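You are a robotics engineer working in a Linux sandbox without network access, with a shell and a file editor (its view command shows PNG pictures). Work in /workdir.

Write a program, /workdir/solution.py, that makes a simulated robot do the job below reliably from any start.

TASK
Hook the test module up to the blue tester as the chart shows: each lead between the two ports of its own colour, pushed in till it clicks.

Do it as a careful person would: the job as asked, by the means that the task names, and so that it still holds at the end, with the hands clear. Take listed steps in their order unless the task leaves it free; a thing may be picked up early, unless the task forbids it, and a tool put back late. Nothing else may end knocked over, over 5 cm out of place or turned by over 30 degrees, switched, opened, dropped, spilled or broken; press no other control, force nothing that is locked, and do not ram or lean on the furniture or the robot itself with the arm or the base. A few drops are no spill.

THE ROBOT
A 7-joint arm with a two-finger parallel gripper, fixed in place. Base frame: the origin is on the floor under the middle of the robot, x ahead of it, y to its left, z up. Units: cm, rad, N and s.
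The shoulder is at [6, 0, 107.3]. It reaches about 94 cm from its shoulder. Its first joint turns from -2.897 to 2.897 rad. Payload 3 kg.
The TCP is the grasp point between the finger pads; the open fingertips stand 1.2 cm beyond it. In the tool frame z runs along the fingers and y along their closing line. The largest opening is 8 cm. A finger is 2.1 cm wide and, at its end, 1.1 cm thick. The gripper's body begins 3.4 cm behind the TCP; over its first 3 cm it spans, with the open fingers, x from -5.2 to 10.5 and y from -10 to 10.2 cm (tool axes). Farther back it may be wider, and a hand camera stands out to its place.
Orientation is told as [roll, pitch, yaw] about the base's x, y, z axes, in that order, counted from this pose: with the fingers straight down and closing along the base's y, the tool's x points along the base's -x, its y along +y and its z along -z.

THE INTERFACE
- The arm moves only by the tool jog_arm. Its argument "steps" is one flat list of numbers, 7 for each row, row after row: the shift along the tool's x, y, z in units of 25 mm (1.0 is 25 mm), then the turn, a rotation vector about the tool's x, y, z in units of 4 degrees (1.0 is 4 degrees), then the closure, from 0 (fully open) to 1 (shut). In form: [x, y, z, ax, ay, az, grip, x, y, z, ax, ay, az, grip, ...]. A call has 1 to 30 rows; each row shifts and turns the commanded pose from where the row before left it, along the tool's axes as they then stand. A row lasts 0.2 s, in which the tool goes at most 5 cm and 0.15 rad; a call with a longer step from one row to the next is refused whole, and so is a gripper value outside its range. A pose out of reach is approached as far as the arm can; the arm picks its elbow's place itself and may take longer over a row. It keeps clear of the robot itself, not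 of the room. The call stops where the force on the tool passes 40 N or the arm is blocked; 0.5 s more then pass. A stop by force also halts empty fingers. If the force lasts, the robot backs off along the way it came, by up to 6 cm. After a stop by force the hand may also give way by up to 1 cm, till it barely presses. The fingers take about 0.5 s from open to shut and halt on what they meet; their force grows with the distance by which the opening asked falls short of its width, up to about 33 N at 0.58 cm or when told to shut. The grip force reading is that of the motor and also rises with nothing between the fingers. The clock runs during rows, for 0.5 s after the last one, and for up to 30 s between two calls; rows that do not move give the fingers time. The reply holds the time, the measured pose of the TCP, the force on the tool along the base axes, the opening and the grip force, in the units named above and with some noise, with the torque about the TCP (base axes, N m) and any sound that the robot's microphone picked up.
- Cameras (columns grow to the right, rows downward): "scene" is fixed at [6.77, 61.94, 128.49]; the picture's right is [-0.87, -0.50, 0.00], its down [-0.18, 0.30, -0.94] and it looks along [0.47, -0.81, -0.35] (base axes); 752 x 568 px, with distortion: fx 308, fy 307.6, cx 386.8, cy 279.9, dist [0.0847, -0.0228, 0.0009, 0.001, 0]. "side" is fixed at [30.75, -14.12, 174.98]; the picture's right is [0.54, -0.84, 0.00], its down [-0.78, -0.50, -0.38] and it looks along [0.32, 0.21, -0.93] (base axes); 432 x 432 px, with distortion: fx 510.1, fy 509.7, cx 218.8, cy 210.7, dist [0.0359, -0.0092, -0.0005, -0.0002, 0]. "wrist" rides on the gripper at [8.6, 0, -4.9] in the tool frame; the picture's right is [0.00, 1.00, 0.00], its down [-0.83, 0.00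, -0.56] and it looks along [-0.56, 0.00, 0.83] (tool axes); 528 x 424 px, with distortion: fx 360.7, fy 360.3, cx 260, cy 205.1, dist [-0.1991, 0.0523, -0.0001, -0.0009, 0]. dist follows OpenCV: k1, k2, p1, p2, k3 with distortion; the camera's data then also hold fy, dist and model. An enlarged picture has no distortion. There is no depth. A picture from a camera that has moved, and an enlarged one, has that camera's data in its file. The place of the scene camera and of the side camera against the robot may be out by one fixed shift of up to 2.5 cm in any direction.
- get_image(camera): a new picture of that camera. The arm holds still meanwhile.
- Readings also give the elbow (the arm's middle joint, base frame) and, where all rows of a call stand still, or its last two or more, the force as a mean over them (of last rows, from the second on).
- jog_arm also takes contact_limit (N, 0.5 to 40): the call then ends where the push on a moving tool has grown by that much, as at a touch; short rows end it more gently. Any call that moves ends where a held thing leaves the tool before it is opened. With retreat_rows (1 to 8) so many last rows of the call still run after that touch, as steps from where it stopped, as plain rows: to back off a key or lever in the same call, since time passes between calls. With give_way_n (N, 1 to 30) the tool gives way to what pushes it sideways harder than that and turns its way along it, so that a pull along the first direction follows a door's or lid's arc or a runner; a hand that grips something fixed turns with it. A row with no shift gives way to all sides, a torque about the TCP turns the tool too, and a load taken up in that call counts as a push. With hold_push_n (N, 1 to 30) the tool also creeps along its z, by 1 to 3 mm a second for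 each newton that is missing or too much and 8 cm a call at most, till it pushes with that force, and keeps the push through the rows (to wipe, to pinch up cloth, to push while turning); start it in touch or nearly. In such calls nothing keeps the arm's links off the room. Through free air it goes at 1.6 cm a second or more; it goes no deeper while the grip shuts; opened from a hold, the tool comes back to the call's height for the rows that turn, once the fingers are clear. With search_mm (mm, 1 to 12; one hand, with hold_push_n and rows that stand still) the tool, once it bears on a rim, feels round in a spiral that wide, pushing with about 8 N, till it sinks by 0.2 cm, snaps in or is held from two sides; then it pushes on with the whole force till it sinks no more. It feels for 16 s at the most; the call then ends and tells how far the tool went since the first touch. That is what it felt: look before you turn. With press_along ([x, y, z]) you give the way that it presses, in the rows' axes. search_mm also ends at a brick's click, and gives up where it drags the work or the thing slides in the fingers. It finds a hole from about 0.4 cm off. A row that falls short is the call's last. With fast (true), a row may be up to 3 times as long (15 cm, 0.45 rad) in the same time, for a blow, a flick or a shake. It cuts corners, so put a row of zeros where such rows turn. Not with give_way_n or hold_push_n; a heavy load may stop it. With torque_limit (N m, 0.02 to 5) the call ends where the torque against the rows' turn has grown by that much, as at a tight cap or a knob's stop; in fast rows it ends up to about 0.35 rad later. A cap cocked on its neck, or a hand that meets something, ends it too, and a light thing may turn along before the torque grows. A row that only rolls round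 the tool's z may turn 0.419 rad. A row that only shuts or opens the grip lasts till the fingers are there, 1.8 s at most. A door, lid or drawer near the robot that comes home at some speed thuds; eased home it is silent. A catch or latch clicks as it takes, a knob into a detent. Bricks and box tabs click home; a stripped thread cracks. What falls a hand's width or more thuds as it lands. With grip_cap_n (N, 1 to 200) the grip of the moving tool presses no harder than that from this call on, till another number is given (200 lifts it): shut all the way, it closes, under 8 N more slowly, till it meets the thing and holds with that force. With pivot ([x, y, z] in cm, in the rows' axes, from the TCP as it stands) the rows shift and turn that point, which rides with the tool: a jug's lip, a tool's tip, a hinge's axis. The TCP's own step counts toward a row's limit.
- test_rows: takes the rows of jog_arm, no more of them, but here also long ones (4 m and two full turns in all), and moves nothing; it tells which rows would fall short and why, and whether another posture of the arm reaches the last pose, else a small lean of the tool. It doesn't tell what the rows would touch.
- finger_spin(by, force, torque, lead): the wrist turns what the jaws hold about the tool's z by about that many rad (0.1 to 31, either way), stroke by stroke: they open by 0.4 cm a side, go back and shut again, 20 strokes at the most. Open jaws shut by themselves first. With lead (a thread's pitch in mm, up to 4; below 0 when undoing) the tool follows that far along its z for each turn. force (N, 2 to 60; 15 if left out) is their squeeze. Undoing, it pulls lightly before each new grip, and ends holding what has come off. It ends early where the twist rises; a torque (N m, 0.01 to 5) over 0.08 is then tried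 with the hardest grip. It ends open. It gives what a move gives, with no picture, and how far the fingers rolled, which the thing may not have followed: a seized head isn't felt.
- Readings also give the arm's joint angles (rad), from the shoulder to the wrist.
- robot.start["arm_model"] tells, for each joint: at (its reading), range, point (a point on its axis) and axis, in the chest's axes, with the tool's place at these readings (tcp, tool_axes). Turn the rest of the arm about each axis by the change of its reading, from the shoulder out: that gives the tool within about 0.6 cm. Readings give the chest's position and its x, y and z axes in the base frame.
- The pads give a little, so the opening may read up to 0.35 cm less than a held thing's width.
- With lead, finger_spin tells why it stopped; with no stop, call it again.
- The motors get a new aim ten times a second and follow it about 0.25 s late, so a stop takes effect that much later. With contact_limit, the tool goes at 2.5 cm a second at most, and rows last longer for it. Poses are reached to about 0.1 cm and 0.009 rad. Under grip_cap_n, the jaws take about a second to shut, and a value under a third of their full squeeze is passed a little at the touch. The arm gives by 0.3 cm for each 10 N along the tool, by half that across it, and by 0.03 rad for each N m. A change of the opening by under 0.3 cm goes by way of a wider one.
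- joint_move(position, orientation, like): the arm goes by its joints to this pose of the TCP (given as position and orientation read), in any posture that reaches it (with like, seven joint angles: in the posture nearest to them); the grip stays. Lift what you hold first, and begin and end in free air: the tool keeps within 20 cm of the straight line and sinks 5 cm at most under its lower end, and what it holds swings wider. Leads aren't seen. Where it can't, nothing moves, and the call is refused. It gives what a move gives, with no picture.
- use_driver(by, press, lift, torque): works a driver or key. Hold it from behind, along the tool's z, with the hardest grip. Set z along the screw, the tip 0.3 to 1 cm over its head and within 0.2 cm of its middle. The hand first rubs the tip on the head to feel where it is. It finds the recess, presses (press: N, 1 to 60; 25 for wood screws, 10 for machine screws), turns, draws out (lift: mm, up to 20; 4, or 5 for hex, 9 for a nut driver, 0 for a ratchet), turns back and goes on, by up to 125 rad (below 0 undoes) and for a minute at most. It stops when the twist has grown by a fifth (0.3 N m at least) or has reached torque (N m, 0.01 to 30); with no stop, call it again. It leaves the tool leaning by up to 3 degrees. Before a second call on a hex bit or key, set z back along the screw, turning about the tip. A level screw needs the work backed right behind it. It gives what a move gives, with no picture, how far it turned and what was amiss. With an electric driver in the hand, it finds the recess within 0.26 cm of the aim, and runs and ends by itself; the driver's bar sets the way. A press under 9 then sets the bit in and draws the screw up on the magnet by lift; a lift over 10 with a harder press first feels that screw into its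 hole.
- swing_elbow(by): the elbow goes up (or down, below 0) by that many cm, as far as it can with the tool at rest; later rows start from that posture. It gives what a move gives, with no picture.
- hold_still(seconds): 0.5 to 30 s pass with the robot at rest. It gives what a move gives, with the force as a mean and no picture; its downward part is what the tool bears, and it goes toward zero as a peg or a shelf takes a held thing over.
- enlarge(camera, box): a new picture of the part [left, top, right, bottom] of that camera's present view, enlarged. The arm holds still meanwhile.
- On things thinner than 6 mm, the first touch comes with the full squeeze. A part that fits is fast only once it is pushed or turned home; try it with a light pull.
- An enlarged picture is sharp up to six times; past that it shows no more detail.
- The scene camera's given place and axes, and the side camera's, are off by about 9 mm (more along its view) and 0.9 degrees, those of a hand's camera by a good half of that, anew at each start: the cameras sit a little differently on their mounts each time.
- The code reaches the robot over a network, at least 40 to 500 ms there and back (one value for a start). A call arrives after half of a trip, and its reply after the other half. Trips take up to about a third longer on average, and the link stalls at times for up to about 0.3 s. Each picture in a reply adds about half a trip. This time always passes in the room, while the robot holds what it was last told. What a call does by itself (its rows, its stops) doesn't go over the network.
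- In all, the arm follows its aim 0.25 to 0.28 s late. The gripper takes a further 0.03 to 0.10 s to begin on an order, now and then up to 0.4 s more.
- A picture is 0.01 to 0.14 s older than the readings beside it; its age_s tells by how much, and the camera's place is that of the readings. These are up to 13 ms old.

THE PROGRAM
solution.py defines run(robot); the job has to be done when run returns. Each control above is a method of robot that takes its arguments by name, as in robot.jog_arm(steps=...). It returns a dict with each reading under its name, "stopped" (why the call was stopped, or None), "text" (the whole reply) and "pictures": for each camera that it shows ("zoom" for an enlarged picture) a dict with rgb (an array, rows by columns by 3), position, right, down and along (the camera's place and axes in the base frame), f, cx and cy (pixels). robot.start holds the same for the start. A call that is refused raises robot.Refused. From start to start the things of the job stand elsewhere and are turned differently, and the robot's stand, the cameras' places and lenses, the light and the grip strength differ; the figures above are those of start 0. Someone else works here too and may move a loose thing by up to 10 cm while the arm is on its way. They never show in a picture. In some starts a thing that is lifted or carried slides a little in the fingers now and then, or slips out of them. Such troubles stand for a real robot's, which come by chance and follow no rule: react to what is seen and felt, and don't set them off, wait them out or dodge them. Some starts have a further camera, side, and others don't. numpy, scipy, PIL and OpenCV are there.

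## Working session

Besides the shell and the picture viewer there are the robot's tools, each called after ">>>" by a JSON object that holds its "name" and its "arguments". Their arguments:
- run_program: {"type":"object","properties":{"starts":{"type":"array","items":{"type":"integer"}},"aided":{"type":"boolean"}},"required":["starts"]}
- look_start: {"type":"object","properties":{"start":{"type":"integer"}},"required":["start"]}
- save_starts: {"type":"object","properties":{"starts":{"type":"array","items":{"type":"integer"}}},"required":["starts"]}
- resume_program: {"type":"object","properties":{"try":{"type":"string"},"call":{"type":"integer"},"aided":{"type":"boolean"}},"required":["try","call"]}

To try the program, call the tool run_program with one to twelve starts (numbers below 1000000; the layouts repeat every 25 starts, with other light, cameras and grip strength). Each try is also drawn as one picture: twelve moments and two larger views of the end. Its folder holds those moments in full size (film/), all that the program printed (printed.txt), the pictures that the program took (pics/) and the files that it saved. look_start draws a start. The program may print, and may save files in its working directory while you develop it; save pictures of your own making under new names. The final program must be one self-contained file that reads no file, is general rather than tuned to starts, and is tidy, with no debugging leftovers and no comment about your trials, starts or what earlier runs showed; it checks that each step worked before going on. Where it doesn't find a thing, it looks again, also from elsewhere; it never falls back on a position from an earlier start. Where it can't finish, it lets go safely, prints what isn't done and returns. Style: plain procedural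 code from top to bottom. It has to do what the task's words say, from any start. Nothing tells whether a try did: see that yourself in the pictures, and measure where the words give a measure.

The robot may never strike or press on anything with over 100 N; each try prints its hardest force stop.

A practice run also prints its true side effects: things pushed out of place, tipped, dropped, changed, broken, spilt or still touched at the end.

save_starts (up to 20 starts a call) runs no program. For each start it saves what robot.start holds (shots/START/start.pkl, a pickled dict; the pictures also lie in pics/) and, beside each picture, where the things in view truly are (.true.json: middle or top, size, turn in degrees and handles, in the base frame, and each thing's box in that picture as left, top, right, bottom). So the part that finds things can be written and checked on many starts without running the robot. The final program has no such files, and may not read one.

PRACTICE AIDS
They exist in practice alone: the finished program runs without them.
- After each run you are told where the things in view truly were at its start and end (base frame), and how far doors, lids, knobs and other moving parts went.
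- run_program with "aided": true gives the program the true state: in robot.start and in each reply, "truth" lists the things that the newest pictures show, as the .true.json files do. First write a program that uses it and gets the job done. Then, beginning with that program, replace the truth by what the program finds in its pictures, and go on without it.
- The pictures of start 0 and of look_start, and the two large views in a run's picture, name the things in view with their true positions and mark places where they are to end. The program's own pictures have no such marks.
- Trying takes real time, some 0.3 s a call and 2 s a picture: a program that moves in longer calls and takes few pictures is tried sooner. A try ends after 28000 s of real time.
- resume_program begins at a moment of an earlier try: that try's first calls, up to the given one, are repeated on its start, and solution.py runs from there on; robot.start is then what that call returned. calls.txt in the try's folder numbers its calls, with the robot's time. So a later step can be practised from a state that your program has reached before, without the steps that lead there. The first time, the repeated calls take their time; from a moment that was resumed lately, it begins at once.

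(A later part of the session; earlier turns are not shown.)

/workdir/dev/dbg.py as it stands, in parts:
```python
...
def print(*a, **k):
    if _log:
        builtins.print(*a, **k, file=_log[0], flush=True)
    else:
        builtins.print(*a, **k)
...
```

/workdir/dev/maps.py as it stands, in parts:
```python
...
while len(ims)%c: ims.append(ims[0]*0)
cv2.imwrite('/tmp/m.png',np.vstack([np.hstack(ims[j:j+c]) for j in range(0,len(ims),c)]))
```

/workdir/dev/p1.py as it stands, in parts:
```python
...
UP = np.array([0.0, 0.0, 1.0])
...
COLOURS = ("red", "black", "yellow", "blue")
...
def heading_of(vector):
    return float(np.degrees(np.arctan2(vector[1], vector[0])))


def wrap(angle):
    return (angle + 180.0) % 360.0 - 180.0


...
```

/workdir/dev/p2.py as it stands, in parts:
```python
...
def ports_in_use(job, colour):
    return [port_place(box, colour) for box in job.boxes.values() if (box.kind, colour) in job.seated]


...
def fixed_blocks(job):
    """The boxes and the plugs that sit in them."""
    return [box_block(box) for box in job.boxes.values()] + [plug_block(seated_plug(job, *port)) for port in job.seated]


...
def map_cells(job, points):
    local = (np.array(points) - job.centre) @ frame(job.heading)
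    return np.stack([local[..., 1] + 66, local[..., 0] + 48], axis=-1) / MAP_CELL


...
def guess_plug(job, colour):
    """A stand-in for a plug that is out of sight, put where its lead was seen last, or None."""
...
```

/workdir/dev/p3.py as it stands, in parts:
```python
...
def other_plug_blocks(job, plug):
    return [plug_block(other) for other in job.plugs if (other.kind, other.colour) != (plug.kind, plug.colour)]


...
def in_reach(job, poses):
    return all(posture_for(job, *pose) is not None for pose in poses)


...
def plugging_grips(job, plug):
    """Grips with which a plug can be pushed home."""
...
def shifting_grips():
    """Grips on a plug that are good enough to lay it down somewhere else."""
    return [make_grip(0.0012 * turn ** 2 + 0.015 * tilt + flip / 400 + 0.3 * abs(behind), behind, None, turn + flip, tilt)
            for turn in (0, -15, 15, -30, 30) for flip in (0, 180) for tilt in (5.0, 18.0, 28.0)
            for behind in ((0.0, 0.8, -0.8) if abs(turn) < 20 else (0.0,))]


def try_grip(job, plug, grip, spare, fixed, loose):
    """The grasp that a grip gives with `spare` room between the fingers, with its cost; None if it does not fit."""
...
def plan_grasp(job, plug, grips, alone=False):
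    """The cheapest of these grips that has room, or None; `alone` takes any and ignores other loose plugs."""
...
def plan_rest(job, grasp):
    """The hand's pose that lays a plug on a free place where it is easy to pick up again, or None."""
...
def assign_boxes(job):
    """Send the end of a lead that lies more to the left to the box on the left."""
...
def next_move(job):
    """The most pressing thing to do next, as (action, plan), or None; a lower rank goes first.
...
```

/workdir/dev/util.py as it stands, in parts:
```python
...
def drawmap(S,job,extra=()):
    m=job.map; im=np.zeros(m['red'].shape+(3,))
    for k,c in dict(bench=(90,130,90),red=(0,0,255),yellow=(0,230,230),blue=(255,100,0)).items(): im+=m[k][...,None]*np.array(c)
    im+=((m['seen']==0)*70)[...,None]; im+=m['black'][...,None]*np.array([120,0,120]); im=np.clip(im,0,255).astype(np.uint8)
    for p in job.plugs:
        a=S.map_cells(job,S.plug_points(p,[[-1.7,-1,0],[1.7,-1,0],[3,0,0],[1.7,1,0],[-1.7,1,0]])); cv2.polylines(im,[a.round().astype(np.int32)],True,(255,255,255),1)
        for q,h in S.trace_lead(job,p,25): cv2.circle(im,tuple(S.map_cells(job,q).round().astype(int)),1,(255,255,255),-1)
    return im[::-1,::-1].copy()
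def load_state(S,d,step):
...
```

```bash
    fixed = fixed_blocks(job)
    loose = [] if alone else other_plug_blocks(job, plug)
    best, unreachable = None, 0
    for grip, spare in itertools.product(sorted(grips, key=lambda grip: grip.cost), (1.8, 0.9)):
        if unreachable > 60 or best and (alone or grip.cost >= best.cost):
            break
        grasp = try_grip(job, plug, grip, spare, fixed, loose)
        if grasp and (best is None or grasp.cost < best.cost):
            if in_reach(job, [(grasp.position + height * UP, grasp.axes) for height in (0.0, 9.0)]):
                best, best.grips = grasp, grips
            else:
                unreachable += 1
    return best


def plan_rest(job, grasp):
    """The hand's pose that lays a plug on a free place where it is easy to pick up again, or None."""
    plug = grasp.plug
    taken = (job.others_lying[plug.colour] > 0.5) | (job.others_hanging[plug.colour] > 0.5) | (job.inland < 2.0)
    free = cv2.distanceTransform((~taken).astype(np.uint8), cv2.DIST_L2, 5) * MAP_CELL
    lead = trace_lead(job, plug, 20)
    root = lead[-1][0] if len(lead) > 8 else plug_points(plug, [-20.0, 0.0, 0.0])
    span = np.linalg.norm(plug_points(plug, [-6.0, 0.0, 0.0]) - root)
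    spots = map_points(job, BODY_RADIUS[plug.colour])[::8, ::8].reshape(-1, 3)
    spots = spots[np.linalg.norm(spots - plug.middle, axis=1) < 28.0]
    for port in ports_in_use(job, plug.colour):
        spots = spots[np.linalg.norm(spots - port, axis=1) < 46.0]
    distance = np.linalg.norm(spots - plug.middle, axis=1)
    rests = []
    for heading in job.boxes[plug.kind].heading + np.arange(-100.0, 101.0, 20.0):
        gaps = np.min([on_map(job, free, spots + x * ahead(heading)) for x in (-2.5, -0.7, 1.5)], axis=0)
        tails = spots - 6.0 * ahead(heading) - root
        bend = np.abs(wrap(np.degrees(np.arctan2(tails[:, 1], tails[:, 0])) - heading))
        pull = np.linalg.norm(tails, axis=1) - span
        inland = np.minimum(on_map(job, job.inland, spots), on_map(job, job.inland, spots - 12.0 * ahead(heading)) + 2.0)
        costs = (1.2 * np.maximum(0.0, 3.6 - gaps) + 0.08 * np.abs(distance - 5.0) + 0.025 * bend
                 + np.maximum(0.05 * pull, -0.2 * pull) + 0.3 * np.maximum(0.0, 9.0 - inland))
        rests += [(costs[index], spots[index], heading) for index in np.flatnonzero(gaps > 1.2)]
    rests.sort(key=lambda rest: rest[0])
    fixed, loose = fixed_blocks(job), other_plug_blocks(job, plug)
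    _, tilt, behind = port_grips(plug.kind)[0]
    held = nominal_hold(plug.colour, tilt, behind)
    unreachable = 0
    for cost, middle, heading in rests[:2500]:
        next_axes = hand_axes(heading, tilt)
        next_points = middle + (hand_points(4.0) - held) @ next_axes.T
        if clearance(next_points, fixed) < 1.2 or clearance(next_points * [1, 1, 0], fixed[:2]) < 2.0:
            continue
        spin = frame(heading - plug.heading - wrap(2 * grasp.grip.turn) / 2)
        position, axes = middle + spin @ (grasp.position - plug.middle) + 0.15 * UP, spin @ grasp.axes
        points = position + hand_points(grasp.opening) @ axes.T
        if clearance(points, fixed) < 0.6 or clearance(np.vstack([points, next_points]), loose) < 0.1:
            continue
        if in_reach(job, [(position, axes), (middle + 9.0 * UP, next_axes)]) and wrist_can_turn(job, grasp, position, axes):
            return SimpleNamespace(cost=cost, position=position, axes=axes)
        unreachable += 1
        if unreachable > 40:
            break
    return None


def wrist_can_turn(job, grasp, position, axes):
    """Whether the last joint gets from the grasp to this pose the short way round."""
    start, end = posture_for(job, grasp.position, grasp.axes), posture_for(job, position, axes)
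    return start is not None and end is not None and abs(start[6] - end[6]) < np.pi


def plan_plugging(job, plug):
    grasp = plan_grasp(job, plug, plugging_grips(job, plug))
    if grasp is None or not wrist_can_turn(job, grasp, port_place(job.boxes[plug.kind], plug.colour),
                                           hand_axes(job.boxes[plug.kind].heading, grasp.grip.tilt)):
        return None
    grasp.cost += 3.0 * plug.covered
    return grasp


def plan_shift(job, plug):
    grasps = [plan_grasp(job, plug, [grip for grip in shifting_grips() if flipped == (abs(grip.turn) > 90)])
              for flipped in (False, True)]
    for grasp in sorted(filter(None, grasps), key=lambda grasp: grasp.cost):
        rest = plan_rest(job, grasp)
        if rest:
            grasp.cost += 0.3 * rest.cost
            return grasp
    return None


def plan_haul(job, plug):
    """A grasp on a plug's lead and a pull that draws the plug into the open, or None."""
    grips = [make_grip(0.08 * index + 0.02 * (abs(turn) + tilt) + flip / 400 + 0.2 * max(0.0, 4.0 - gap_to_edge(job, place)),
                       place, heading + 180.0, turn + flip, tilt, on_lead=True)
             for index, (place, heading) in list(enumerate(trace_lead(job, plug, 36)))[2::2]
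             if all(np.linalg.norm(place - port) > 15.0 for port in ports_in_use(job, plug.colour))
             for turn in (0, -20, 20) for flip in (0, 180) for tilt in (3.0, 18.0)]
    grasp = plan_grasp(job, plug, grips)
    if grasp is None:
        return None
    wanted = np.clip(np.linalg.norm(grasp.grip.place - plug.middle) + 2.0, 8.0, 16.0) if plug.seen else 15.0
    points = hand_points(grasp.opening)
    pulls = []
    for share, swing in itertools.product((1.0, 0.7, 0.4), (0, -25, 25, -50, 50, -75, 75)):
        end = grasp.position - share * wanted * ahead(grasp.grip.heading + swing) + 0.6 * UP
        cost = (3.0 * (1.0 - share) + 0.01 * abs(swing) + 0.3 * max(0.0, 9.0 - gap_to_edge(job, end))
                + 0.15 * max(0.0, 16.0 - gap_to_boxes(job, end)))
        pulls.append((cost, end, frame(0.6 * swing) @ grasp.axes))
    for cost, end, axes in sorted(pulls, key=lambda pull: pull[0]):
        grasp.poses = [(0.75 * grasp.position + 0.25 * end + 6.0 * UP, grasp.axes), (end + 5.0 * UP, axes), (end, axes)]
        if (way_is_clear(job, [(grasp.position, grasp.axes)] + grasp.poses, points, 0.25)
                and clearance(end + points @ axes.T, other_plug_blocks(job, plug)) > 0
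                and wrist_can_turn(job, grasp, end, axes)):
            grasp.cost += 0.5 * cost
            return grasp
    return None


def plan_rake(job, plug):
    """A stroke of the shut fingers that draws a plug's lead away from the boxes, or None.

    The hand rights itself on the way, as fingers that lean over a lead would wedge it on the bench.
    """
    fixed = fixed_blocks(job)
    loose = [plug_block(other) for other in job.plugs if other.seen]
    box = min(job.boxes.values(), key=lambda box: clearance(plug.middle[None], [box_block(box)]))
    hooks = [(1.0, plug_points(plug, [-0.8, 0.0, 0.0]), plug.heading, BODY_RADIUS[plug.colour])] * plug.seen
    hooks += [(0.13 * abs(index - 1), place, heading, LEAD_RADIUS)
              for index, (place, heading) in enumerate(trace_lead(job, plug, 30))]
    shut = hand_points(0.0)
    strokes = []
    for (hook_cost, place, lead_heading, radius), swing in itertools.product(hooks, (0, -30, 30, -60, 60)):
        way = ahead(box.heading + 180.0 + swing)
        across = leftward(lead_heading) * np.sign(leftward(lead_heading) @ way)
        lengths = [length for length in range(4, 14) if gap_to_edge(job, place + length * way) > 8.0]
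        if across @ way < 0.6 or not lengths:
            continue
        length = next((length for length in lengths if gap_to_boxes(job, place + length * way) > 14.0), lengths[-1])
        swept = [place + x * way + y * np.cross(UP, way) for x in np.arange(-3.0, length, 0.5) for y in (-1.2, 0.0, 1.2)]
        cost = (hook_cost + 0.008 * abs(swing) + 2.0 * (1.0 - across @ way)
                + 0.1 * on_map(job, job.others_lying[plug.colour], swept).sum()
                + 0.5 * on_map(job, job.others_hanging[plug.colour], swept).sum())
        strokes += [(cost + 0.005 * abs(turn) + 0.012 * tilt + 0.7 - gap, place, radius + gap, length + gap, way, across, turn, tilt)
                    for turn in (0, -30, 30) for tilt in (5.0, 14.0, 23.0, 31.0) for gap in (0.7, 0.2)]
    best = None
    for cost, place, offset, length, way, across, turn, tilt in sorted(strokes, key=lambda stroke: stroke[0]):
        if best and cost >= best.cost:
            break
        poses = []
        for distance, steepness in ((0.0, tilt), (min(0.13 * tilt, 3.5), 5.0), (length, 5.0)):
            axes = hand_axes(box.heading + turn, steepness)
            tips = shut[shut[:, 2] > 1.0] @ axes.T
            low = tips[:, 2].min()
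            position = place + distance * way - (np.max(tips @ across - 0.5 * (tips[:, 2] - low)) + offset) * across
            poses.append((np.r_[position[:2], job.bench + 0.12 - low], axes))
        points = poses[0][0] + shut @ poses[0][1].T
        cost += 2.0 * times_failed(job, *poses[0])
        if ((best is None or cost < best.cost) and clearance(points, fixed) > 0.1 and clearance(points, loose) > 0
                and way_is_clear(job, poses, shut, 0.1) and in_reach(job, poses)):
            best = SimpleNamespace(cost=cost, poses=poses, way=way, plug=plug)
    return best


# ---------------------------------------------------------------- handling the plugs

def rise_clear(job, height=20.0):
    if job.tcp[2] < job.bench + height - 0.5:
        go(job, np.r_[job.aim[0][:2], job.bench + height], job.aim[1])


def let_go(job, opening, way=UP):
    set_opening(job, opening)
    go(job, job.aim[0] + 2.5 * way, job.aim[1], step=1.5)
    rise_clear(job)


def is_holding(job, grasp):
    if grasp.grip.on_lead:
        return 0.06 < job.reply["opening"] < 0.75
    return abs(job.reply["opening"] - (2 * BODY_RADIUS[grasp.plug.colour] - 0.1)) < 0.22


def hover(job, position, axes, opening):
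    """Bring the hand high over a pose, turned a little less far if the wrist demands it."""
    for turn in (0.0, 15.0, -15.0, 30.0, -30.0):
        if in_reach(job, [(position + 21.0 * UP, frame(turn) @ axes)]):
            arrived = travel(job, position + 21.0 * UP, frame(turn) @ axes)
            job.grip = 1.0 - opening / 8.0
            return arrived
    return False


def close_in(job, grasp):
    """Look at a plug twice on the way down to it; returns the grasp planned anew, or None if it is gone."""
    rough = plug = grasp.plug
    grips = [grip for grip in grasp.grips if abs(wrap(grip.turn - grasp.grip.turn)) < 20.0]
    views = []
    for height, slack in ((9.0, (2.0, 2.0, 0.05, 20.0, 1.0)), (4.0, (2.0, 2.0, 0.15, 20.0, 5.0))):
        job.grip = 1.0 - grasp.opening / 8.0
        if not go(job, grasp.position + height * UP, grasp.axes, step=3.0):
            return None
        views.append(photograph(job))
        guess = make_plug(plug.colour, np.r_[plug.middle[:2], rough.middle[2]], plug.heading)
        plug = fit_plug(job, views, guess, slack)
        print(f'  look q{plug.quality:.2f} d{((plug.middle-rough.middle)@frame(plug.heading)).round(2)} h{plug.heading-rough.heading:.1f} r{plug.rise:.1f}')  # DBG
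        if len(views) == 2 and abs(plug.middle[2] - rough.middle[2]) < 0.17 and abs(plug.rise) < 6.0:
            plug = fit_plug(job, views, guess, (2.0, 2.0, 0.01, 20.0, 0.05))
        plug.kind, plug.covered = rough.kind, rough.covered
        grasp = plan_grasp(job, plug, grips) if plug.quality > 0.45 else None
        if grasp is None:
            return None
    return grasp


def take_hold(job, grasp):
    """Come down on a plug or its lead and shut the fingers; returns the grasp as made, or None."""
    if not hover(job, grasp.position, grasp.axes, grasp.opening):
        return None
    if not grasp.grip.on_lead:
        grasp = close_in(job, grasp)
    if grasp is None or grasp.grip.on_lead and not go(job, grasp.position + 6.0 * UP, grasp.axes, step=3.0):
        return None
    if abs(job.reply["opening"] - grasp.opening) > 0.2:
        set_opening(job, grasp.opening)
    above = grasp.position + 2.4 * UP
    if not go(job, above, grasp.axes, step=1.0, contact_limit=8.0):
        print('  early touch', (job.tcp - grasp.position).round(2), job.reply['wrist_force'])  # DBG
        return None
    trim(job, above, grasp.axes)
    if go(job, job.aim[0] - 2.4 * UP, job.aim[1], step=0.4, contact_limit=5.0):
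        trim(job, grasp.position, grasp.axes, 0.14)
    elif job.tcp[2] > grasp.position[2] + 0.25:
        print('  touch', (job.tcp - grasp.position).round(2), job.reply['wrist_force'], grasp.grip.turn, grasp.grip.tilt, grasp.opening)  # DBG
        return None
    set_opening(job, 0.0)
    print(f'  grip {job.reply["opening"]} {((job.tcp-grasp.position)@frame(grasp.plug.heading)).round(2)} F{job.reply["wrist_force"]} c{grasp.cost:.1f} turn {grasp.grip.turn} tilt {grasp.grip.tilt} op {grasp.opening} cov {grasp.plug.covered}')  # DBG
    if not is_holding(job, grasp):
        set_opening(job, grasp.opening)
        return None
    return grasp


def pick_up(job, plan):
    """Take hold as planned and note how the plug sits in the hand; a pose that fails is remembered."""
    grasp = take_hold(job, plan)
    if grasp is None:
        job.failed.append((plan.position, plan.axes))
        return None
    plug = grasp.plug
    grasp.held = job.axes.T @ (plug.middle - job.tcp) * [1.0, 0.0, 1.0]
    grasp.tilt = np.degrees(np.arcsin(-job.axes[2, 0])) - plug.rise
    grasp.plug_axes = job.axes.T @ frame(plug.heading - wrap(-2 * grasp.grip.turn) / 2, plug.rise)
    return grasp


def carry(job, grasp, position, axes):
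    """Take a held plug to just over a pose, as low as the boxes allow; returns whether it got there."""
    _, _, low, high = plug_block(grasp.plug)
    points = np.vstack([hand_points(2.0), grasp.held + np.array(list(itertools.product(*zip(low, high)))) @ grasp.plug_axes.T])
    backward = -job.aim[1] @ grasp.plug_axes[:, 0]
    if grasp.plug.covered:
        grasp.plug.covered = False
        drawn_back = job.aim[0] + 5.0 * backward + 0.4 * UP
        if way_is_clear(job, [job.aim, (drawn_back, job.aim[1])], points, 0.2):
            go(job, drawn_back, job.aim[1], step=1.0, contact_limit=6.0)
    for height, slack in itertools.product((9.0, 11.0, 14.0, 17.0), (1.5, 0.0)):
        level = job.bench + height
        poses = [(np.r_[(job.aim[0] + slack * backward)[:2], level], job.aim[1]), (np.r_[position[:2], level], axes)]
        if way_is_clear(job, poses, points) and way_is_clear(job, [job.aim, poses[0]], points, 0.1):
            break
    arrived = follow(job, poses, step=2.0, contact_limit=6.0)
    if not arrived and not job.reply["stopped"]:
        take_reading(job, job.robot.swing_elbow(by=25.0))
        arrived = follow(job, poses[1:], step=2.0, contact_limit=6.0)
    print(f'  carry h{height} {arrived} {str(job.reply["stopped"])[:60]} {job.reply["opening"]} F{job.reply["wrist_force"]}')  # DBG
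    return arrived and is_holding(job, grasp)


def lay_down(job, grasp, rest=None):
    """Lay a held plug on the bench, at a planned place or else where it was picked up."""
    origin = SimpleNamespace(position=grasp.position + 0.15 * UP, axes=grasp.axes)
    for place in filter(None, (rest, origin)):
        if is_holding(job, grasp) and carry(job, grasp, place.position, place.axes):
            break
    if is_holding(job, grasp):
        go(job, np.r_[job.aim[0][:2], place.position[2]], job.aim[1], step=0.5, contact_limit=4.0)
    let_go(job, grasp.opening)


def shift(job, grasp):
    """Move a plug to a place where it can be gripped well."""
    grasp = pick_up(job, grasp)
    if grasp:
        lay_down(job, grasp, plan_rest(job, grasp))


def haul(job, grasp):
    """Draw a plug into the open by its lead."""
    if pick_up(job, grasp):
        if not follow(job, grasp.poses, step=1.0, contact_limit=5.0):
            print('  haul stopped', (job.tcp - grasp.poses[-1][0]).round(1), job.reply['opening'])  # DBG
            go(job, np.r_[job.tcp[:2], grasp.poses[-1][0][2]], job.axes, step=0.5, contact_limit=4.0)
        let_go(job, grasp.opening)


def rake(job, stroke):
    """Draw a lead away from a box with the shut fingers."""
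    start, axes = stroke.poses[0]
    job.failed.append((start, axes))
    if not hover(job, start, axes, 0.0) or not go(job, start + 13.0 * UP, axes):
        return
    trim(job, start + 13.0 * UP, axes)
    go(job, job.aim[0] - 13.0 * UP, job.aim[1], step=0.5, contact_limit=5.0)
    print('  rake down', ((job.tcp - start)@frame(job.heading)).round(2), bool(job.reply['stopped']), round(np.degrees(np.arcsin(-axes[2,0]))), (stroke.poses[-1][0]-start).round(0))  # DBG
    if job.tcp[2] < start[2] + 0.7:
        follow(job, stroke.poses[1:], step=0.5, contact_limit=6.0)
        print('  rake end', ((job.tcp - stroke.poses[-1][0])@frame(job.heading)).round(2), bool(job.reply['stopped']), job.reply['wrist_force'])  # DBG
    go(job, job.aim[0] - 0.4 * stroke.way * (np.linalg.norm(job.tcp - start) > 2.0) + 1.5 * UP, job.aim[1])


def push_home(job, box, home, pin):
    """Push the held plug in until the TCP is at `home`; returns whether it clicked."""
    way = ahead(box.heading)

    def short():
        return (home - job.tcp) @ way

    job.snaps = 0
    go(job, job.aim[0] + (short() - 0.6) * way, job.aim[1], step=0.3, contact_limit=8.0)
    print(f'  push1 short {short():.2f} {bool(job.reply["stopped"])} snaps {job.snaps}', end='')  # DBG
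    if short() < pin - 0.1:
        go(job, job.aim[0] + (short() + 0.9) * way, job.aim[1], step=0.2, contact_limit=22.0)
        print(f'  push2 short {short():.2f} {bool(job.reply["stopped"])} snaps {job.snaps}', end='')  # DBG
    if not job.snaps:
        send_rows(job, [[0, 0, 0, 0, 0, 0, job.grip]] * 4, hold_push_n=22.0, search_mm=4.0,
                  press_along=(job.axes.T @ way).tolist())
        job.aim = (job.tcp, job.axes)
        print(f'  search {((job.tcp-home)@frame(box.heading)).round(2)} snaps {job.snaps} op {job.reply["opening"]}', end='')  # DBG
    print()  # DBG
    return job.snaps > 0


def leave_port(job, box, colour):
    away = -job.axes[:, 2] + (job.axes[:, 2] @ ahead(box.heading) - 0.1) * ahead(box.heading)
    let_go(job, 2 * BODY_RADIUS[colour] + 1.0, away / np.linalg.norm(away))


def plug_in(job, grasp):
    """Pick a plug up and push it into its port; if that fails, lay it down again."""
    grasp = pick_up(job, grasp)
    if grasp is None:
        return
    plug, box = grasp.plug, job.boxes[grasp.plug.kind]
    pin = PIN_LENGTH[plug.colour]
    seating = plan_seating(job, plug.kind, plug.colour, grasp.tilt, grasp.held)
    if seating.lean or seating.room < .6: print(f'  seating lean {seating.lean} room {seating.room:.2f}')  # DBG
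    ready = seating.position - (pin + 0.9) * ahead(box.heading)
    if carry(job, grasp, ready, seating.axes) and go(job, ready, seating.axes, step=0.5, contact_limit=8.0):
        trim(job, ready, seating.axes, 0.05)
        photograph(job)  # DBG
        note(job, 'held', (plug.colour, plug.kind, grasp.held, grasp.tilt, job.tcp, job.axes))  # DBG
        if is_holding(job, grasp) and push_home(job, box, seating.position, pin):
            job.seated.add((plug.kind, plug.colour))
            leave_port(job, box, plug.colour)
            return
        go(job, ready, seating.axes, step=0.5)
    print('  failed at', ((job.tcp-ready)@frame(box.heading)).round(2), str(job.reply['stopped'])[:80], job.reply['opening'])  # DBG
    lay_down(job, grasp)


def push_again(job, kind, plug):
    """Grip a plug that stands out of its port and push it home."""
    box = job.boxes[kind]
    seating = min((plan_seating(job, kind, plug.colour, tilt, nominal_hold(plug.colour, tilt, behind))
                   for _, tilt, behind in port_grips(kind)), key=lambda seating: seating.cost)
    position = seating.position + plug.middle - seated_plug(job, kind, plug.colour).middle
    above = position + 3.0 * hand_axes(box.heading, 0.0, seating.lean) @ [0.0, 0.0, -1.0]
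    rise_clear(job)
    if hover(job, above - 4.0 * UP, seating.axes, 2 * BODY_RADIUS[plug.colour] + 1.4):
        if go(job, above + 8.0 * UP, seating.axes) and follow(
                job, [(above, seating.axes), (position, seating.axes)], step=0.5, contact_limit=5.0):
            trim(job, position, seating.axes)
            set_opening(job, 0.0)
            push_home(job, box, seating.position, np.inf)
        leave_port(job, box, plug.colour)


# ---------------------------------------------------------------- the job

def assign_boxes(job):
    """Send the end of a lead that lies more to the left to the box on the left."""
    left = leftward(job.heading)
    kinds = sorted(job.boxes, key=lambda kind: -job.boxes[kind].middle @ left)
    for colour in COLOURS:
        ends = sorted((plug for plug in job.plugs if plug.colour == colour), key=lambda plug: -plug.middle @ left)
        free = [kind for kind in kinds if (kind, colour) not in job.seated]
        if len(ends) < len(free) and ends and (plug_points(ends[0], [12.0, 0.0, 0.0]) - job.centre) @ left < 0:
            free.reverse()
        for plug, kind in zip(ends, free):
            plug.kind = kind


def survey(job):
    """Photograph the bench until every loose plug is found; stand-ins take the place of those that are not."""
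    rise_clear(job)
    views = []
    for opening, stations in ((8.0, ((10, 21, 0, -12, 44), (10, -21, 0, -12, 44))),
                              (0.0, ((5, 0, 0, -12, 40),)),
                              (0.0, ((5, 38, 0, -15, 42), (5, -38, 0, -15, 42))),
                              (8.0, ((14, 16, 50, -10, 34), (14, -16, -50, -10, 34)))):
        if abs(job.reply["opening"] - opening) > 0.5:
            set_opening(job, opening)
        stations = sorted(stations, key=lambda station: -station[1] * ((job.tcp - job.centre) @ leftward(job.heading)))
        for back, left, turn, tilt, distance in stations:
            target = job.centre - back * ahead(job.heading) + left * leftward(job.heading)
            view = look_at(job, target, job.heading + turn, tilt, distance, travel)
            if view:
                views.append(view)
        if views and read_bench(job, views):
            break
    if not views:
        raise GiveUp("the bench could not be looked at")
    for colour in COLOURS:
        if sum(plug.colour == colour for plug in job.plugs) + len(ports_in_use(job, colour)) < 2:
            job.plugs += filter(None, [guess_plug(job, colour)])
    assign_boxes(job)


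def check_ports(job):
    """Look at each row of ports and note which hold a plug; returns the plugs that are not home."""
    standing_out = []
    for kind, box in job.boxes.items():
        rise_clear(job)
        unseen, looks = list(COLOURS), 0
        for left, tilt, distance in ((0, -27, 28), (0, -14, 27), (7, -5, 26), (-7, -5, 26), (0, 8, 26)):
            target = box.middle + left * leftward(box.heading) - 1.5 * ahead(box.heading)
            view = look_at(job, target, box.heading, tilt, distance, travel) if unseen else None
            if view is None:
                continue
            looks += 1
            for colour in list(unseen):
                home = seated_plug(job, kind, colour)
                plug = fit_plug(job, [view], home, (1.0, 0.1, 0.1, 1.0, 1.0))
                out = (home.middle - plug.middle) @ ahead(box.heading)
                print(f'  check {kind[0]}-{colour} q{plug.quality:.2f} out {out:.2f}', end='')  # DBG
                if plug.quality > 0.5:
                    unseen.remove(colour)
                    if out > 0.3:
                        standing_out.append((kind, plug))
        print()  # DBG
        if not looks:
            raise GiveUp(f"the ports of the {kind} could not be looked at")
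        job.seated -= {(kind, colour) for colour in unseen}
    return standing_out


def next_move(job):
    """The most pressing thing to do next, as (action, plan), or None; a lower rank goes first.

    A port waits while a plug lies hemmed in close to it, as filling it would bar the way there.
    """
    ready = [plug.seen and plan_grasp(job, plug, plugging_grips(job, plug), alone=True) for plug in job.plugs]
    hemmed = [plug for plug, grasp in zip(job.plugs, ready) if not grasp and gap_to_boxes(job, plug.middle) < 9.0]
    options = []
    for plug, grasp in zip(job.plugs, ready):
        port = (plug.kind, plug.colour)
        rank = 0.7 * PORT_ORDER.index(port) - 1.5 * (port == PORT_ORDER[0])
        rank -= 0.4 * max(0.0, 7.0 - gap_to_edge(job, plug.middle))
        if grasp:
            place = port_place(job.boxes[plug.kind], plug.colour)
            rank += 14.0 * would_block_a_port(job, port)
            rank += 7.0 * any(np.linalg.norm(other.middle - place) < 18.0 for other in hemmed)
            moves = [(0.0, plug_in, plan_plugging), (3.0, shift, plan_shift), (5.0, haul, plan_haul), (10.0, rake, plan_rake)]
        elif plug.seen:
            moves = [(-0.5, shift, plan_shift), (0.0, haul, plan_haul), (1.0, rake, plan_rake)]
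        else:
            moves = [(3.0, haul, plan_haul), (5.0, rake, plan_rake)]
        options += [(rank + delay + 2.0 * job.tries[action, plug.kind, plug.colour], action, planner, plug)
                    for delay, action, planner in moves]
    best, best_rank = None, np.inf
    for rank, action, planner, plug in sorted(options, key=lambda option: option[0]):
        plan = planner(job, plug) if rank < best_rank else None
        if rank < best_rank: print(f'   opt {action.__name__[:2]} {plug.kind[0]}-{plug.colour} {rank:.1f}+{plan.cost if plan else np.inf:.1f}', end='')  # DBG
        if plan and rank + plan.cost < best_rank:
            best, best_rank = (action, plan), rank + plan.cost
    print()  # DBG
    return best
E
cat > dev/p9.py <<'E'


def new_job(robot):
    job = SimpleNamespace(robot=robot, grip=0.0, snaps=0, bench=0.0, mount=np.zeros(6), boxes={}, seated=set(),
                          plugs=[], tries=collections.Counter(), failed=[])
    take_reading(job, robot.start)
    job.aim = (job.tcp, job.axes)
    picture = robot.start["pictures"]["wrist"]
    job.camera_place = job.axes.T @ (picture["position"] - job.tcp)
    job.camera_along = job.axes.T @ picture["along"]
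    return job


def connect_leads(job):
    """Look, make the most pressing move and look again, until every plug is seen to be home."""
    for _ in range(MOST_MOVES):
        if len(job.seated) == len(PORT_ORDER):
            standing_out = check_ports(job)
            if not standing_out and len(job.seated) == len(PORT_ORDER):
                return
            for kind, plug in standing_out:
                push_again(job, kind, plug)
            continue
        survey(job)
        dump(job, _)  # DBG
        move = next_move(job)
        if move is None:
            raise GiveUp("no loose plug can be found and reached")
        action, plan = move
        print(_, action.__name__, plan.plug.colour, plan.plug.kind, 't', job.reply['time'], sum(p.seen for p in job.plugs), '/', 8 - len(job.seated))  # DBG
        job.tries[action, plan.plug.kind, plan.plug.colour] += 1
        action(job, plan)
    raise GiveUp("too many attempts")


def clear_off(job):
    """Set down whatever is still in the fingers and lift the hand away."""
    job.aim = (job.tcp, job.axes)
    if job.grip == 1.0 and job.reply["opening"] > 0.06:
        go(job, np.r_[job.tcp[:2], job.bench + 2.2], job.axes, step=0.5, contact_limit=4.0)
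        let_go(job, 3.5)
    rise_clear(job, 24.0)


def run(robot):
    job = new_job(robot)
    quiet()  # DBG
    try:
        search_boxes(job)
        measure_boxes(job)
        connect_leads(job)
        loud('All done', job.reply['time'], sum(job.tries.values()))  # DBG
        print("All four leads are plugged in.")
    except (GiveUp, robot.Refused) as reason:
        missing = [f"{colour} in the {kind}" for kind, colour in PORT_ORDER if (kind, colour) not in job.seated]
        loud('NOT done', reason, missing)  # DBG
        print(f"Not done ({reason}). Not plugged in: {', '.join(missing) or 'none, but not all checked'}.")
    clear_off(job)
E
python - <<'E'
p=open('/workdir/dev/p1.py').read()
p=p.replace('''# Inner ports come first''','''# The gripper's body and camera, outlined by edges along the tool's y: (x, z, half length).
HAND_EDGES = ((-3.1, -3.4, 10.1), (0.0, -3.4, 10.1), (3.1, -3.4, 10.1), (0.0, -6.2, 11.0), (0.0, -9.0, 11.0),
              (-3.7, -3.7, 6.5), (-3.7, -5.3, 9.7), (-4.7, -5.0, 6.5), (-5.2, -5.0, 2.0), (-5.5, -6.4, 6.5),
              (-5.6, -9.0, 7.0), (-3.3, -9.0, 10.1), (3.7, -4.5, 5.0), (3.6, -5.9, 9.5), (3.8, -9.0, 9.5),
              (7.8, -4.0, 1.5), (9.6, -5.0, 1.5), (10.6, -6.4, 1.5), (10.9, -9.0, 1.5))

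# Inner ports come first''')
open('/workdir/dev/p1.py','w').write(p)
p=open('/workdir/dev/dbg.py').read()
p=p.replace("plugs=job.plugs,","plugs=job.plugs,failed=job.failed,")
open('/workdir/dev/dbg.py','w').write(p)
p=open('/workdir/dev/util.py').read()
p=p.replace("    return job\n","    job.failed=st.get('failed',[])\n    for q in job.plugs: q.seen=getattr(q,'seen',True)\n    return job\n")
open('/workdir/dev/util.py','w').write(p)
E
dev/build.sh; cat > /tmp/c2.py <<'E'
exec(open('/tmp/c.py').read().split("if __name__")[0])
print(len(hand_points(3.0)))
for i in range(25):
    job=mkjob(i)
    if len(job.boxes)<2: continue
    set_station(job); o=f'{i} '
    for kind,colour in PORT_ORDER:
        res=[]
        for full in (0,1):
            job.seated={p for p in PORT_ORDER if p!=(kind,colour)} if full else set()
            res.append([(s.lean,round(s.room,1)) for s in (plan_seating(job,kind,colour,t,nominal_hold(colour,t,b)) for _,t,b in port_grips(kind))])
        if any(r[0][0]!=0 or r[0][1]<.55 for r in res): o+=f' {kind[0]}-{colour} {res}'
    print(o.replace('np.float64',''))
E
python /tmp/c2.py
```

```text
249
4  m-blue [[(-18, 0.5), (-18, 0.6), (-12, 0.0)], [(-18, 0.5), (-18, 0.6), (-12, 0.0)]]
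5  t-red [[(6, 0.9)], [(6, 0.9)]]
7  m-blue [[(-15, 0.5), (-18, 0.8), (-12, 0.2)], [(-15, 0.5), (-18, 0.8), (-12, 0.2)]]
8  m-blue [[(-18, 0.5), (-18, 0.8), (-12, 0.1)], [(-18, 0.5), (-18, 0.8), (-12, 0.1)]]
10  t-red [[(15, 0.8)], [(12, 0.5)]]
12  m-blue [[(-12, 0.6), (-15, 0.9), (-9, 0.2)], [(-12, 0.6), (-15, 0.9), (-9, 0.2)]]
13 
14  m-blue [[(-24, 0.3), (-24, 0.6), (-15, -0.3)], [(-24, 0.3), (-24, 0.4), (-15, -0.3)]]
15  m-blue [[(-24, 0.5), (-27, 0.7), (-18, -0.3)], [(-24, 0.5), (-24, 0.3), (-18, -0.3)]]
16  m-blue [[(-27, 0.0), (-33, 0.8), (-24, -0.3)], [(-27, 0.0), (-27, 0.1), (-24, -0.3)]]
17 
18  m-blue [[(-18, 0.5), (-21, 0.7), (-12, -0.1)], [(-18, 0.5), (-21, 0.5), (-12, -0.1)]]
20  m-blue [[(-21, 0.5), (-18, 0.6), (-18, -0.3)], [(-21, 0.5), (-18, 0.6), (-18, -0.3)]]
21  m-blue [[(-9, 0.7), (-9, 0.7), (-6, 0.2)], [(-9, 0.7), (-9, 0.7), (-6, 0.2)]]
24  m-blue [[(-15, 0.5), (-18, 0.9), (-12, 0.2)], [(-15, 0.5), (-18, 0.9), (-12, 0.2)]]
```

```bash
cd /workdir; cat > /tmp/g.py <<'E'
import sys,time; sys.path.insert(0,'dev'); sys.path.insert(0,'/tmp')
from util import *; import sol as S; from sol import *
ims=[]
L=[a.split(':') for a in sys.argv[1:]]
for d,step in L:
    d='runs/'+d.replace('-','_start'); job=load_state(S,d,int(step)); t=time.time()
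    job.plugs=[p for p in job.plugs if p.seen]
    for colour in COLOURS:
        if sum(plug.colour == colour for plug in job.plugs) + len(ports_in_use(job, colour)) < 2:
            job.plugs += filter(None, [guess_plug(job, colour)])
    assign_boxes(job)
    m=next_move(job); im=S.drawmap(job); H,W=job.map['red'].shape
    px=lambda p:(lambda a:(int(W-1-a[0]-60),int(H-1-a[1]-30)))(map_cells(job,p))
    if m:
        a,g=m; print(d,step,a.__name__,g.plug.colour,g.plug.kind,f'{time.time()-t:.1f}s',end=' ')
        ps=[(g.position,g.axes)] if hasattr(g,'position') else []
        if hasattr(g,'grip'): print(g.grip.turn,g.grip.tilt,end='')
        print()
        if a is shift: r=plan_rest(job,g); ps.append((r.position,r.axes))
        ps+=getattr(g,'poses',[])
        for k,(p,ax) in enumerate(ps):
            cv2.line(im,px(p-10*ax[:,1]),px(p+10*ax[:,1]),(255,255,0) if k==0 else (200,200,200),1); cv2.line(im,px(p),px(p+8*ax[:,0]),(255,255,0) if k==0 else (200,200,200),1)
        cv2.putText(im,a.__name__,(5,60),0,.8,(255,255,255),2)
    im=cv2.resize(im,None,fx=.66,fy=.66,interpolation=cv2.INTER_AREA); cv2.putText(im,d[5:]+' '+step,(5,20),0,.6,(255,255,255),1); ims.append(im)
while len(ims)%3: ims.append(ims[0]*0)
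cv2.imwrite('/tmp/m.png',np.vstack([np.hstack(ims[j:j+3]) for j in range(0,len(ims),3)]))
E
python /tmp/g.py 010-4:0 010-4:4 010-4:6 010-4:12 010-13:0 010-13:3 010-13:12 010-10:0 010-10:8 010-12:10 010-24:3 010-10:13
```

```text
   opt pl m-blue -1.5+0.3
runs/010_start4 0 plug_in blue module 0.5s 0 20.0
   opt sh m-yellow 0.2+inf   opt ha m-yellow 0.7+inf   opt pl t-red 2.8+inf   opt pl t-black 3.5+inf   opt ra m-yellow 3.7+inf   opt pl t-yellow 4.2+2.0   opt pl t-blue 4.9+inf   opt sh t-red 5.8+inf
runs/010_start4 4 plug_in yellow tester 0.5s 0 30.0
   opt pl t-red 2.8+inf   opt pl t-black 3.5+inf   opt ha m-yellow 3.7+1.8   opt sh t-blue 4.4+inf   opt ha t-blue 4.9+7.3
runs/010_start4 6 haul yellow module 0.8s 0 3.0
   opt pl t-black 3.5+inf   opt ha m-yellow 3.7+1.8   opt pl t-yellow 4.2+inf   opt pl t-blue 4.9+inf
runs/010_start4 12 haul yellow module 0.5s 0 3.0
   opt pl m-blue -1.5+1.6
runs/010_start13 0 plug_in blue module 0.8s 16 10.0
   opt sh m-yellow 0.2+inf   opt ha m-yellow 0.7+3.7   opt ra m-yellow 1.7+2.6   opt sh t-black 3.0+0.3
runs/010_start13 3 shift black tester 2.7s 0 5.0
   opt ha m-yellow 0.7+3.1   opt ra m-yellow 1.7+7.3   opt sh m-yellow 2.2+inf   opt sh t-yellow 3.7+inf
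runs/010_start13 12 haul yellow module 2.2s -20 3.0
   opt sh m-blue -2.0+inf   opt ha m-blue -1.5+7.1   opt ra m-blue -0.5+1.0
runs/010_start10 0 rake blue module 1.8s 
   opt pl m-black 1.4+27.1   opt pl t-red 2.5+inf   opt sh t-blue 4.4+3.1   opt sh m-black 4.4+14.0   opt ha t-blue 4.9+1.4   opt sh t-red 5.5+inf
runs/010_start10 8 haul blue tester 1.4s 0 3.0
   opt sh t-blue 4.4+inf   opt ha t-blue 4.9+5.4   opt ra t-blue 5.9+5.2
runs/010_start12 10 haul blue tester 0.8s 0 18.0
   opt pl m-black 1.4+0.0
runs/010_start24 3 plug_in black module 0.2s 0 20.0
   opt ha t-red 0.8+0.9   opt pl m-black 1.4+1.8
runs/010_start10 13 haul red tester 0.4s 0 3.0
```

View /tmp/m.png

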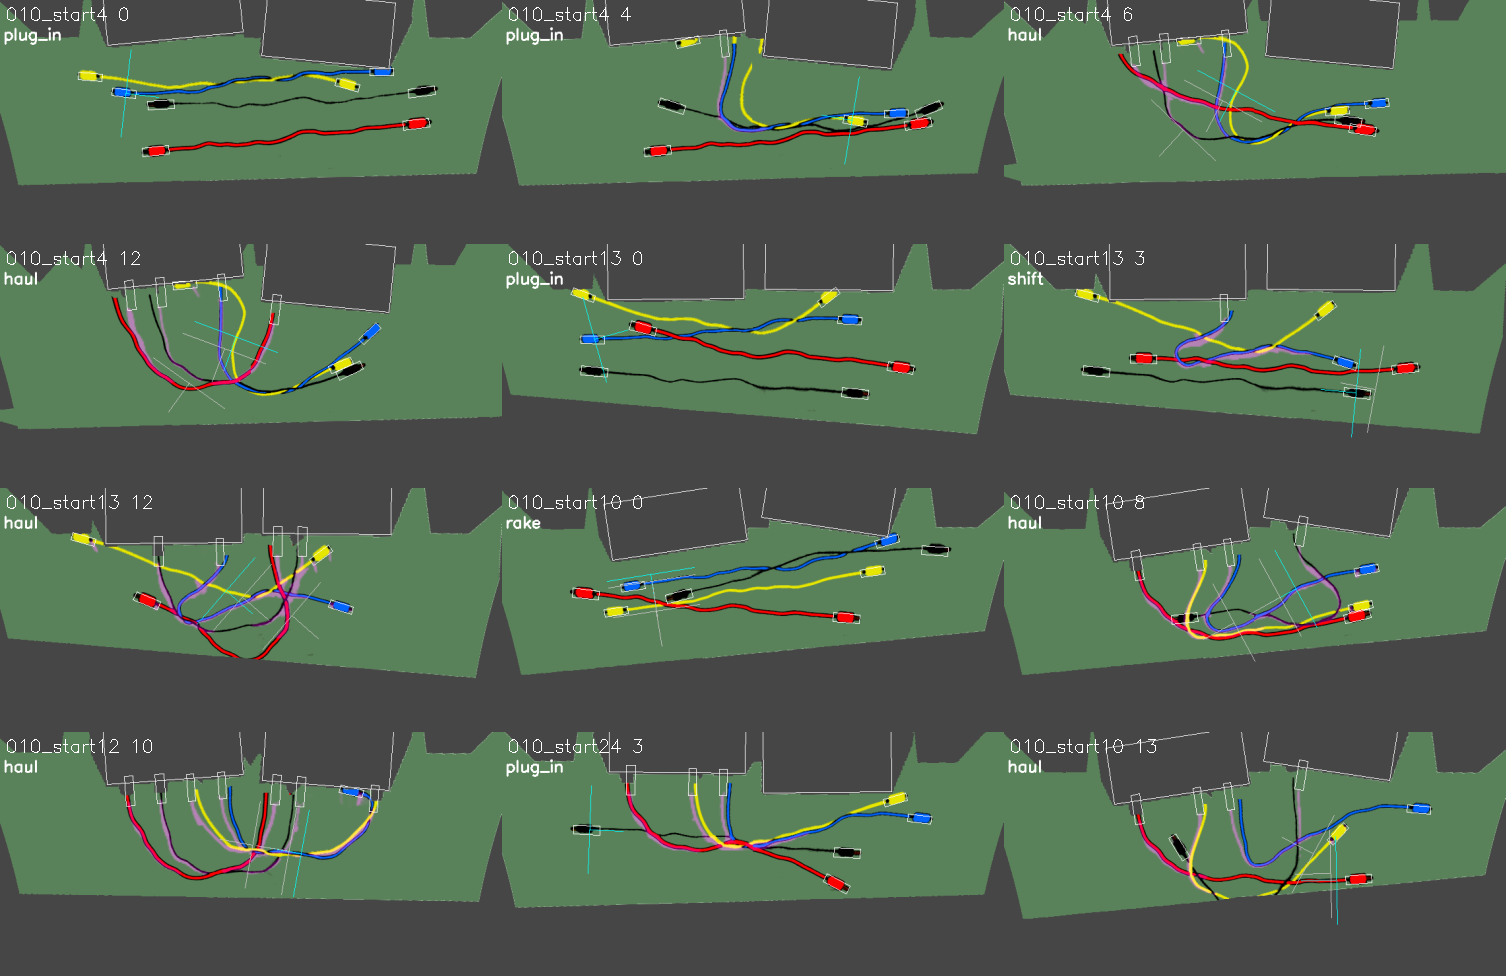

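```bash
cd /workdir; cat > /tmp/h.py <<'E'
import sys,time; sys.path.insert(0,'dev'); sys.path.insert(0,'/tmp')
from util import *; import sol as S; from sol import *
for d,step in [a.split(':') for a in sys.argv[1:]]:
    d='runs/'+d.replace('-','_start'); job=load_state(S,d,int(step)); print(d,step)
    for p in job.plugs:
        fixed=fixed_blocks(job); loose=other_plug_blocks(job,p); o=[]
        for name,grips in (('pl',plugging_grips(job,p)),('sh',shifting_grips())):
            a=[g for g in grips if try_grip(job,p,g,.9,fixed,[])]; b=[r for r in (try_grip(job,p,g,.9,fixed,loose) for g in a) if r]
            c=[r for r in b if in_reach(job,[(r.position,r.axes)])]; e=[r for r in c if in_reach(job,[(r.position+9*UP,r.axes)])]
            o.append(f'{name} {len(grips)}>{len(a)}>{len(b)}>{len(c)}>{len(e)}')
        g=plan_grasp(job,p,shifting_grips()); r=g and plan_rest(job,g)
        print('  ',p.kind[0],p.colour,f'rel {wrap(p.heading-heading_of(p.middle-[6,0,0])):.0f} r {np.linalg.norm(p.middle[:2]-[6,0]):.0f}',*o,'rest',r and round(r.cost,1))
E
python /tmp/h.py 010-4:4 010-4:6 010-13:3 010-10:8 010-10:0
```

```text
runs/010_start4 4
   m red rel 59 r 60 pl 15>15>15>15>15 sh 66>66>66>66>66 rest 0.2
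   t red rel -57 r 59 pl 5>5>0>0>0 sh 66>66>0>0>0 rest None
   t blue rel -70 r 60 pl 5>1>0>0>0 sh 66>27>15>15>15 rest 1.5
   m yellow rel 82 r 78 pl 15>0>0>0>0 sh 66>0>0>0>0 rest None
   t black rel -44 r 63 pl 5>5>0>0>0 sh 66>66>12>12>12 rest 0.7
   t yellow rel -90 r 56 pl 5>5>5>5>5 sh 66>66>64>64>64 rest 1.6
   m black rel 43 r 66 pl 15>15>15>15>15 sh 66>66>66>66>66 rest 0.2
runs/010_start4 6
   t red rel -88 r 54 pl 5>5>0>0>0 sh 66>66>16>16>16 rest 4.1
   t yellow rel -80 r 57 pl 5>3>0>0>0 sh 66>24>0>0>0 rest None
   t blue rel -71 r 61 pl 5>0>0>0>0 sh 66>0>0>0>0 rest None
   t black rel -90 r 55 pl 5>5>0>0>0 sh 66>66>4>4>4 rest 1.7
runs/010_start13 3
   t red rel -55 r 50 pl 5>5>1>1>1 sh 66>66>62>62>62 rest 0.2
   m red rel 52 r 57 pl 15>15>15>15>15 sh 66>66>62>62>62 rest 1.0
   m yellow rel 36 r 77 pl 15>0>0>0>0 sh 66>14>14>0>0 rest None
   t black rel -77 r 40 pl 5>5>5>5>0 sh 66>66>65>65>57 rest 0.8
   m black rel 38 r 63 pl 15>15>13>13>13 sh 66>66>62>62>62 rest 0.3
   t yellow rel -45 r 57 pl 5>0>0>0>0 sh 66>0>0>0>0 rest None
   t blue rel -93 r 46 pl 5>5>5>5>5 sh 66>66>61>61>61 rest 0.7
runs/010_start10 8
   t red rel -78 r 43 pl 5>5>0>0>0 sh 66>66>0>0>0 rest None
   t yellow rel -79 r 45 pl 5>5>0>0>0 sh 66>66>0>0>0 rest None
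   t blue rel -78 r 54 pl 5>0>0>0>0 sh 66>2>2>2>2 rest 0.8
   m black rel 54 r 58 pl 15>12>12>12>12 sh 66>63>63>63>63 rest 2.0
runs/010_start10 0
   t red rel -99 r 43 pl 5>5>5>5>5 sh 66>66>66>66>66 rest 0.2
   m yellow rel 46 r 71 pl 15>14>14>14>14 sh 66>63>62>52>52 rest 0.3
   m blue rel 53 r 72 pl 15>0>0>0>0 sh 66>0>0>0>0 rest None
   m red rel 31 r 78 pl 15>3>3>3>3 sh 66>38>38>13>13 rest 0.3
   t yellow rel -78 r 53 pl 5>0>0>0>0 sh 66>1>1>1>1 rest 0.2
   m black rel 63 r 63 pl 15>0>0>0>0 sh 66>8>8>8>8 rest 1.3
   t blue rel -67 r 61 pl 5>0>0>0>0 sh 66>0>0>0>0 rest None
   t black rel -78 r 60 pl 5>2>1>1>1 sh 66>51>51>51>51 rest 0.2
```

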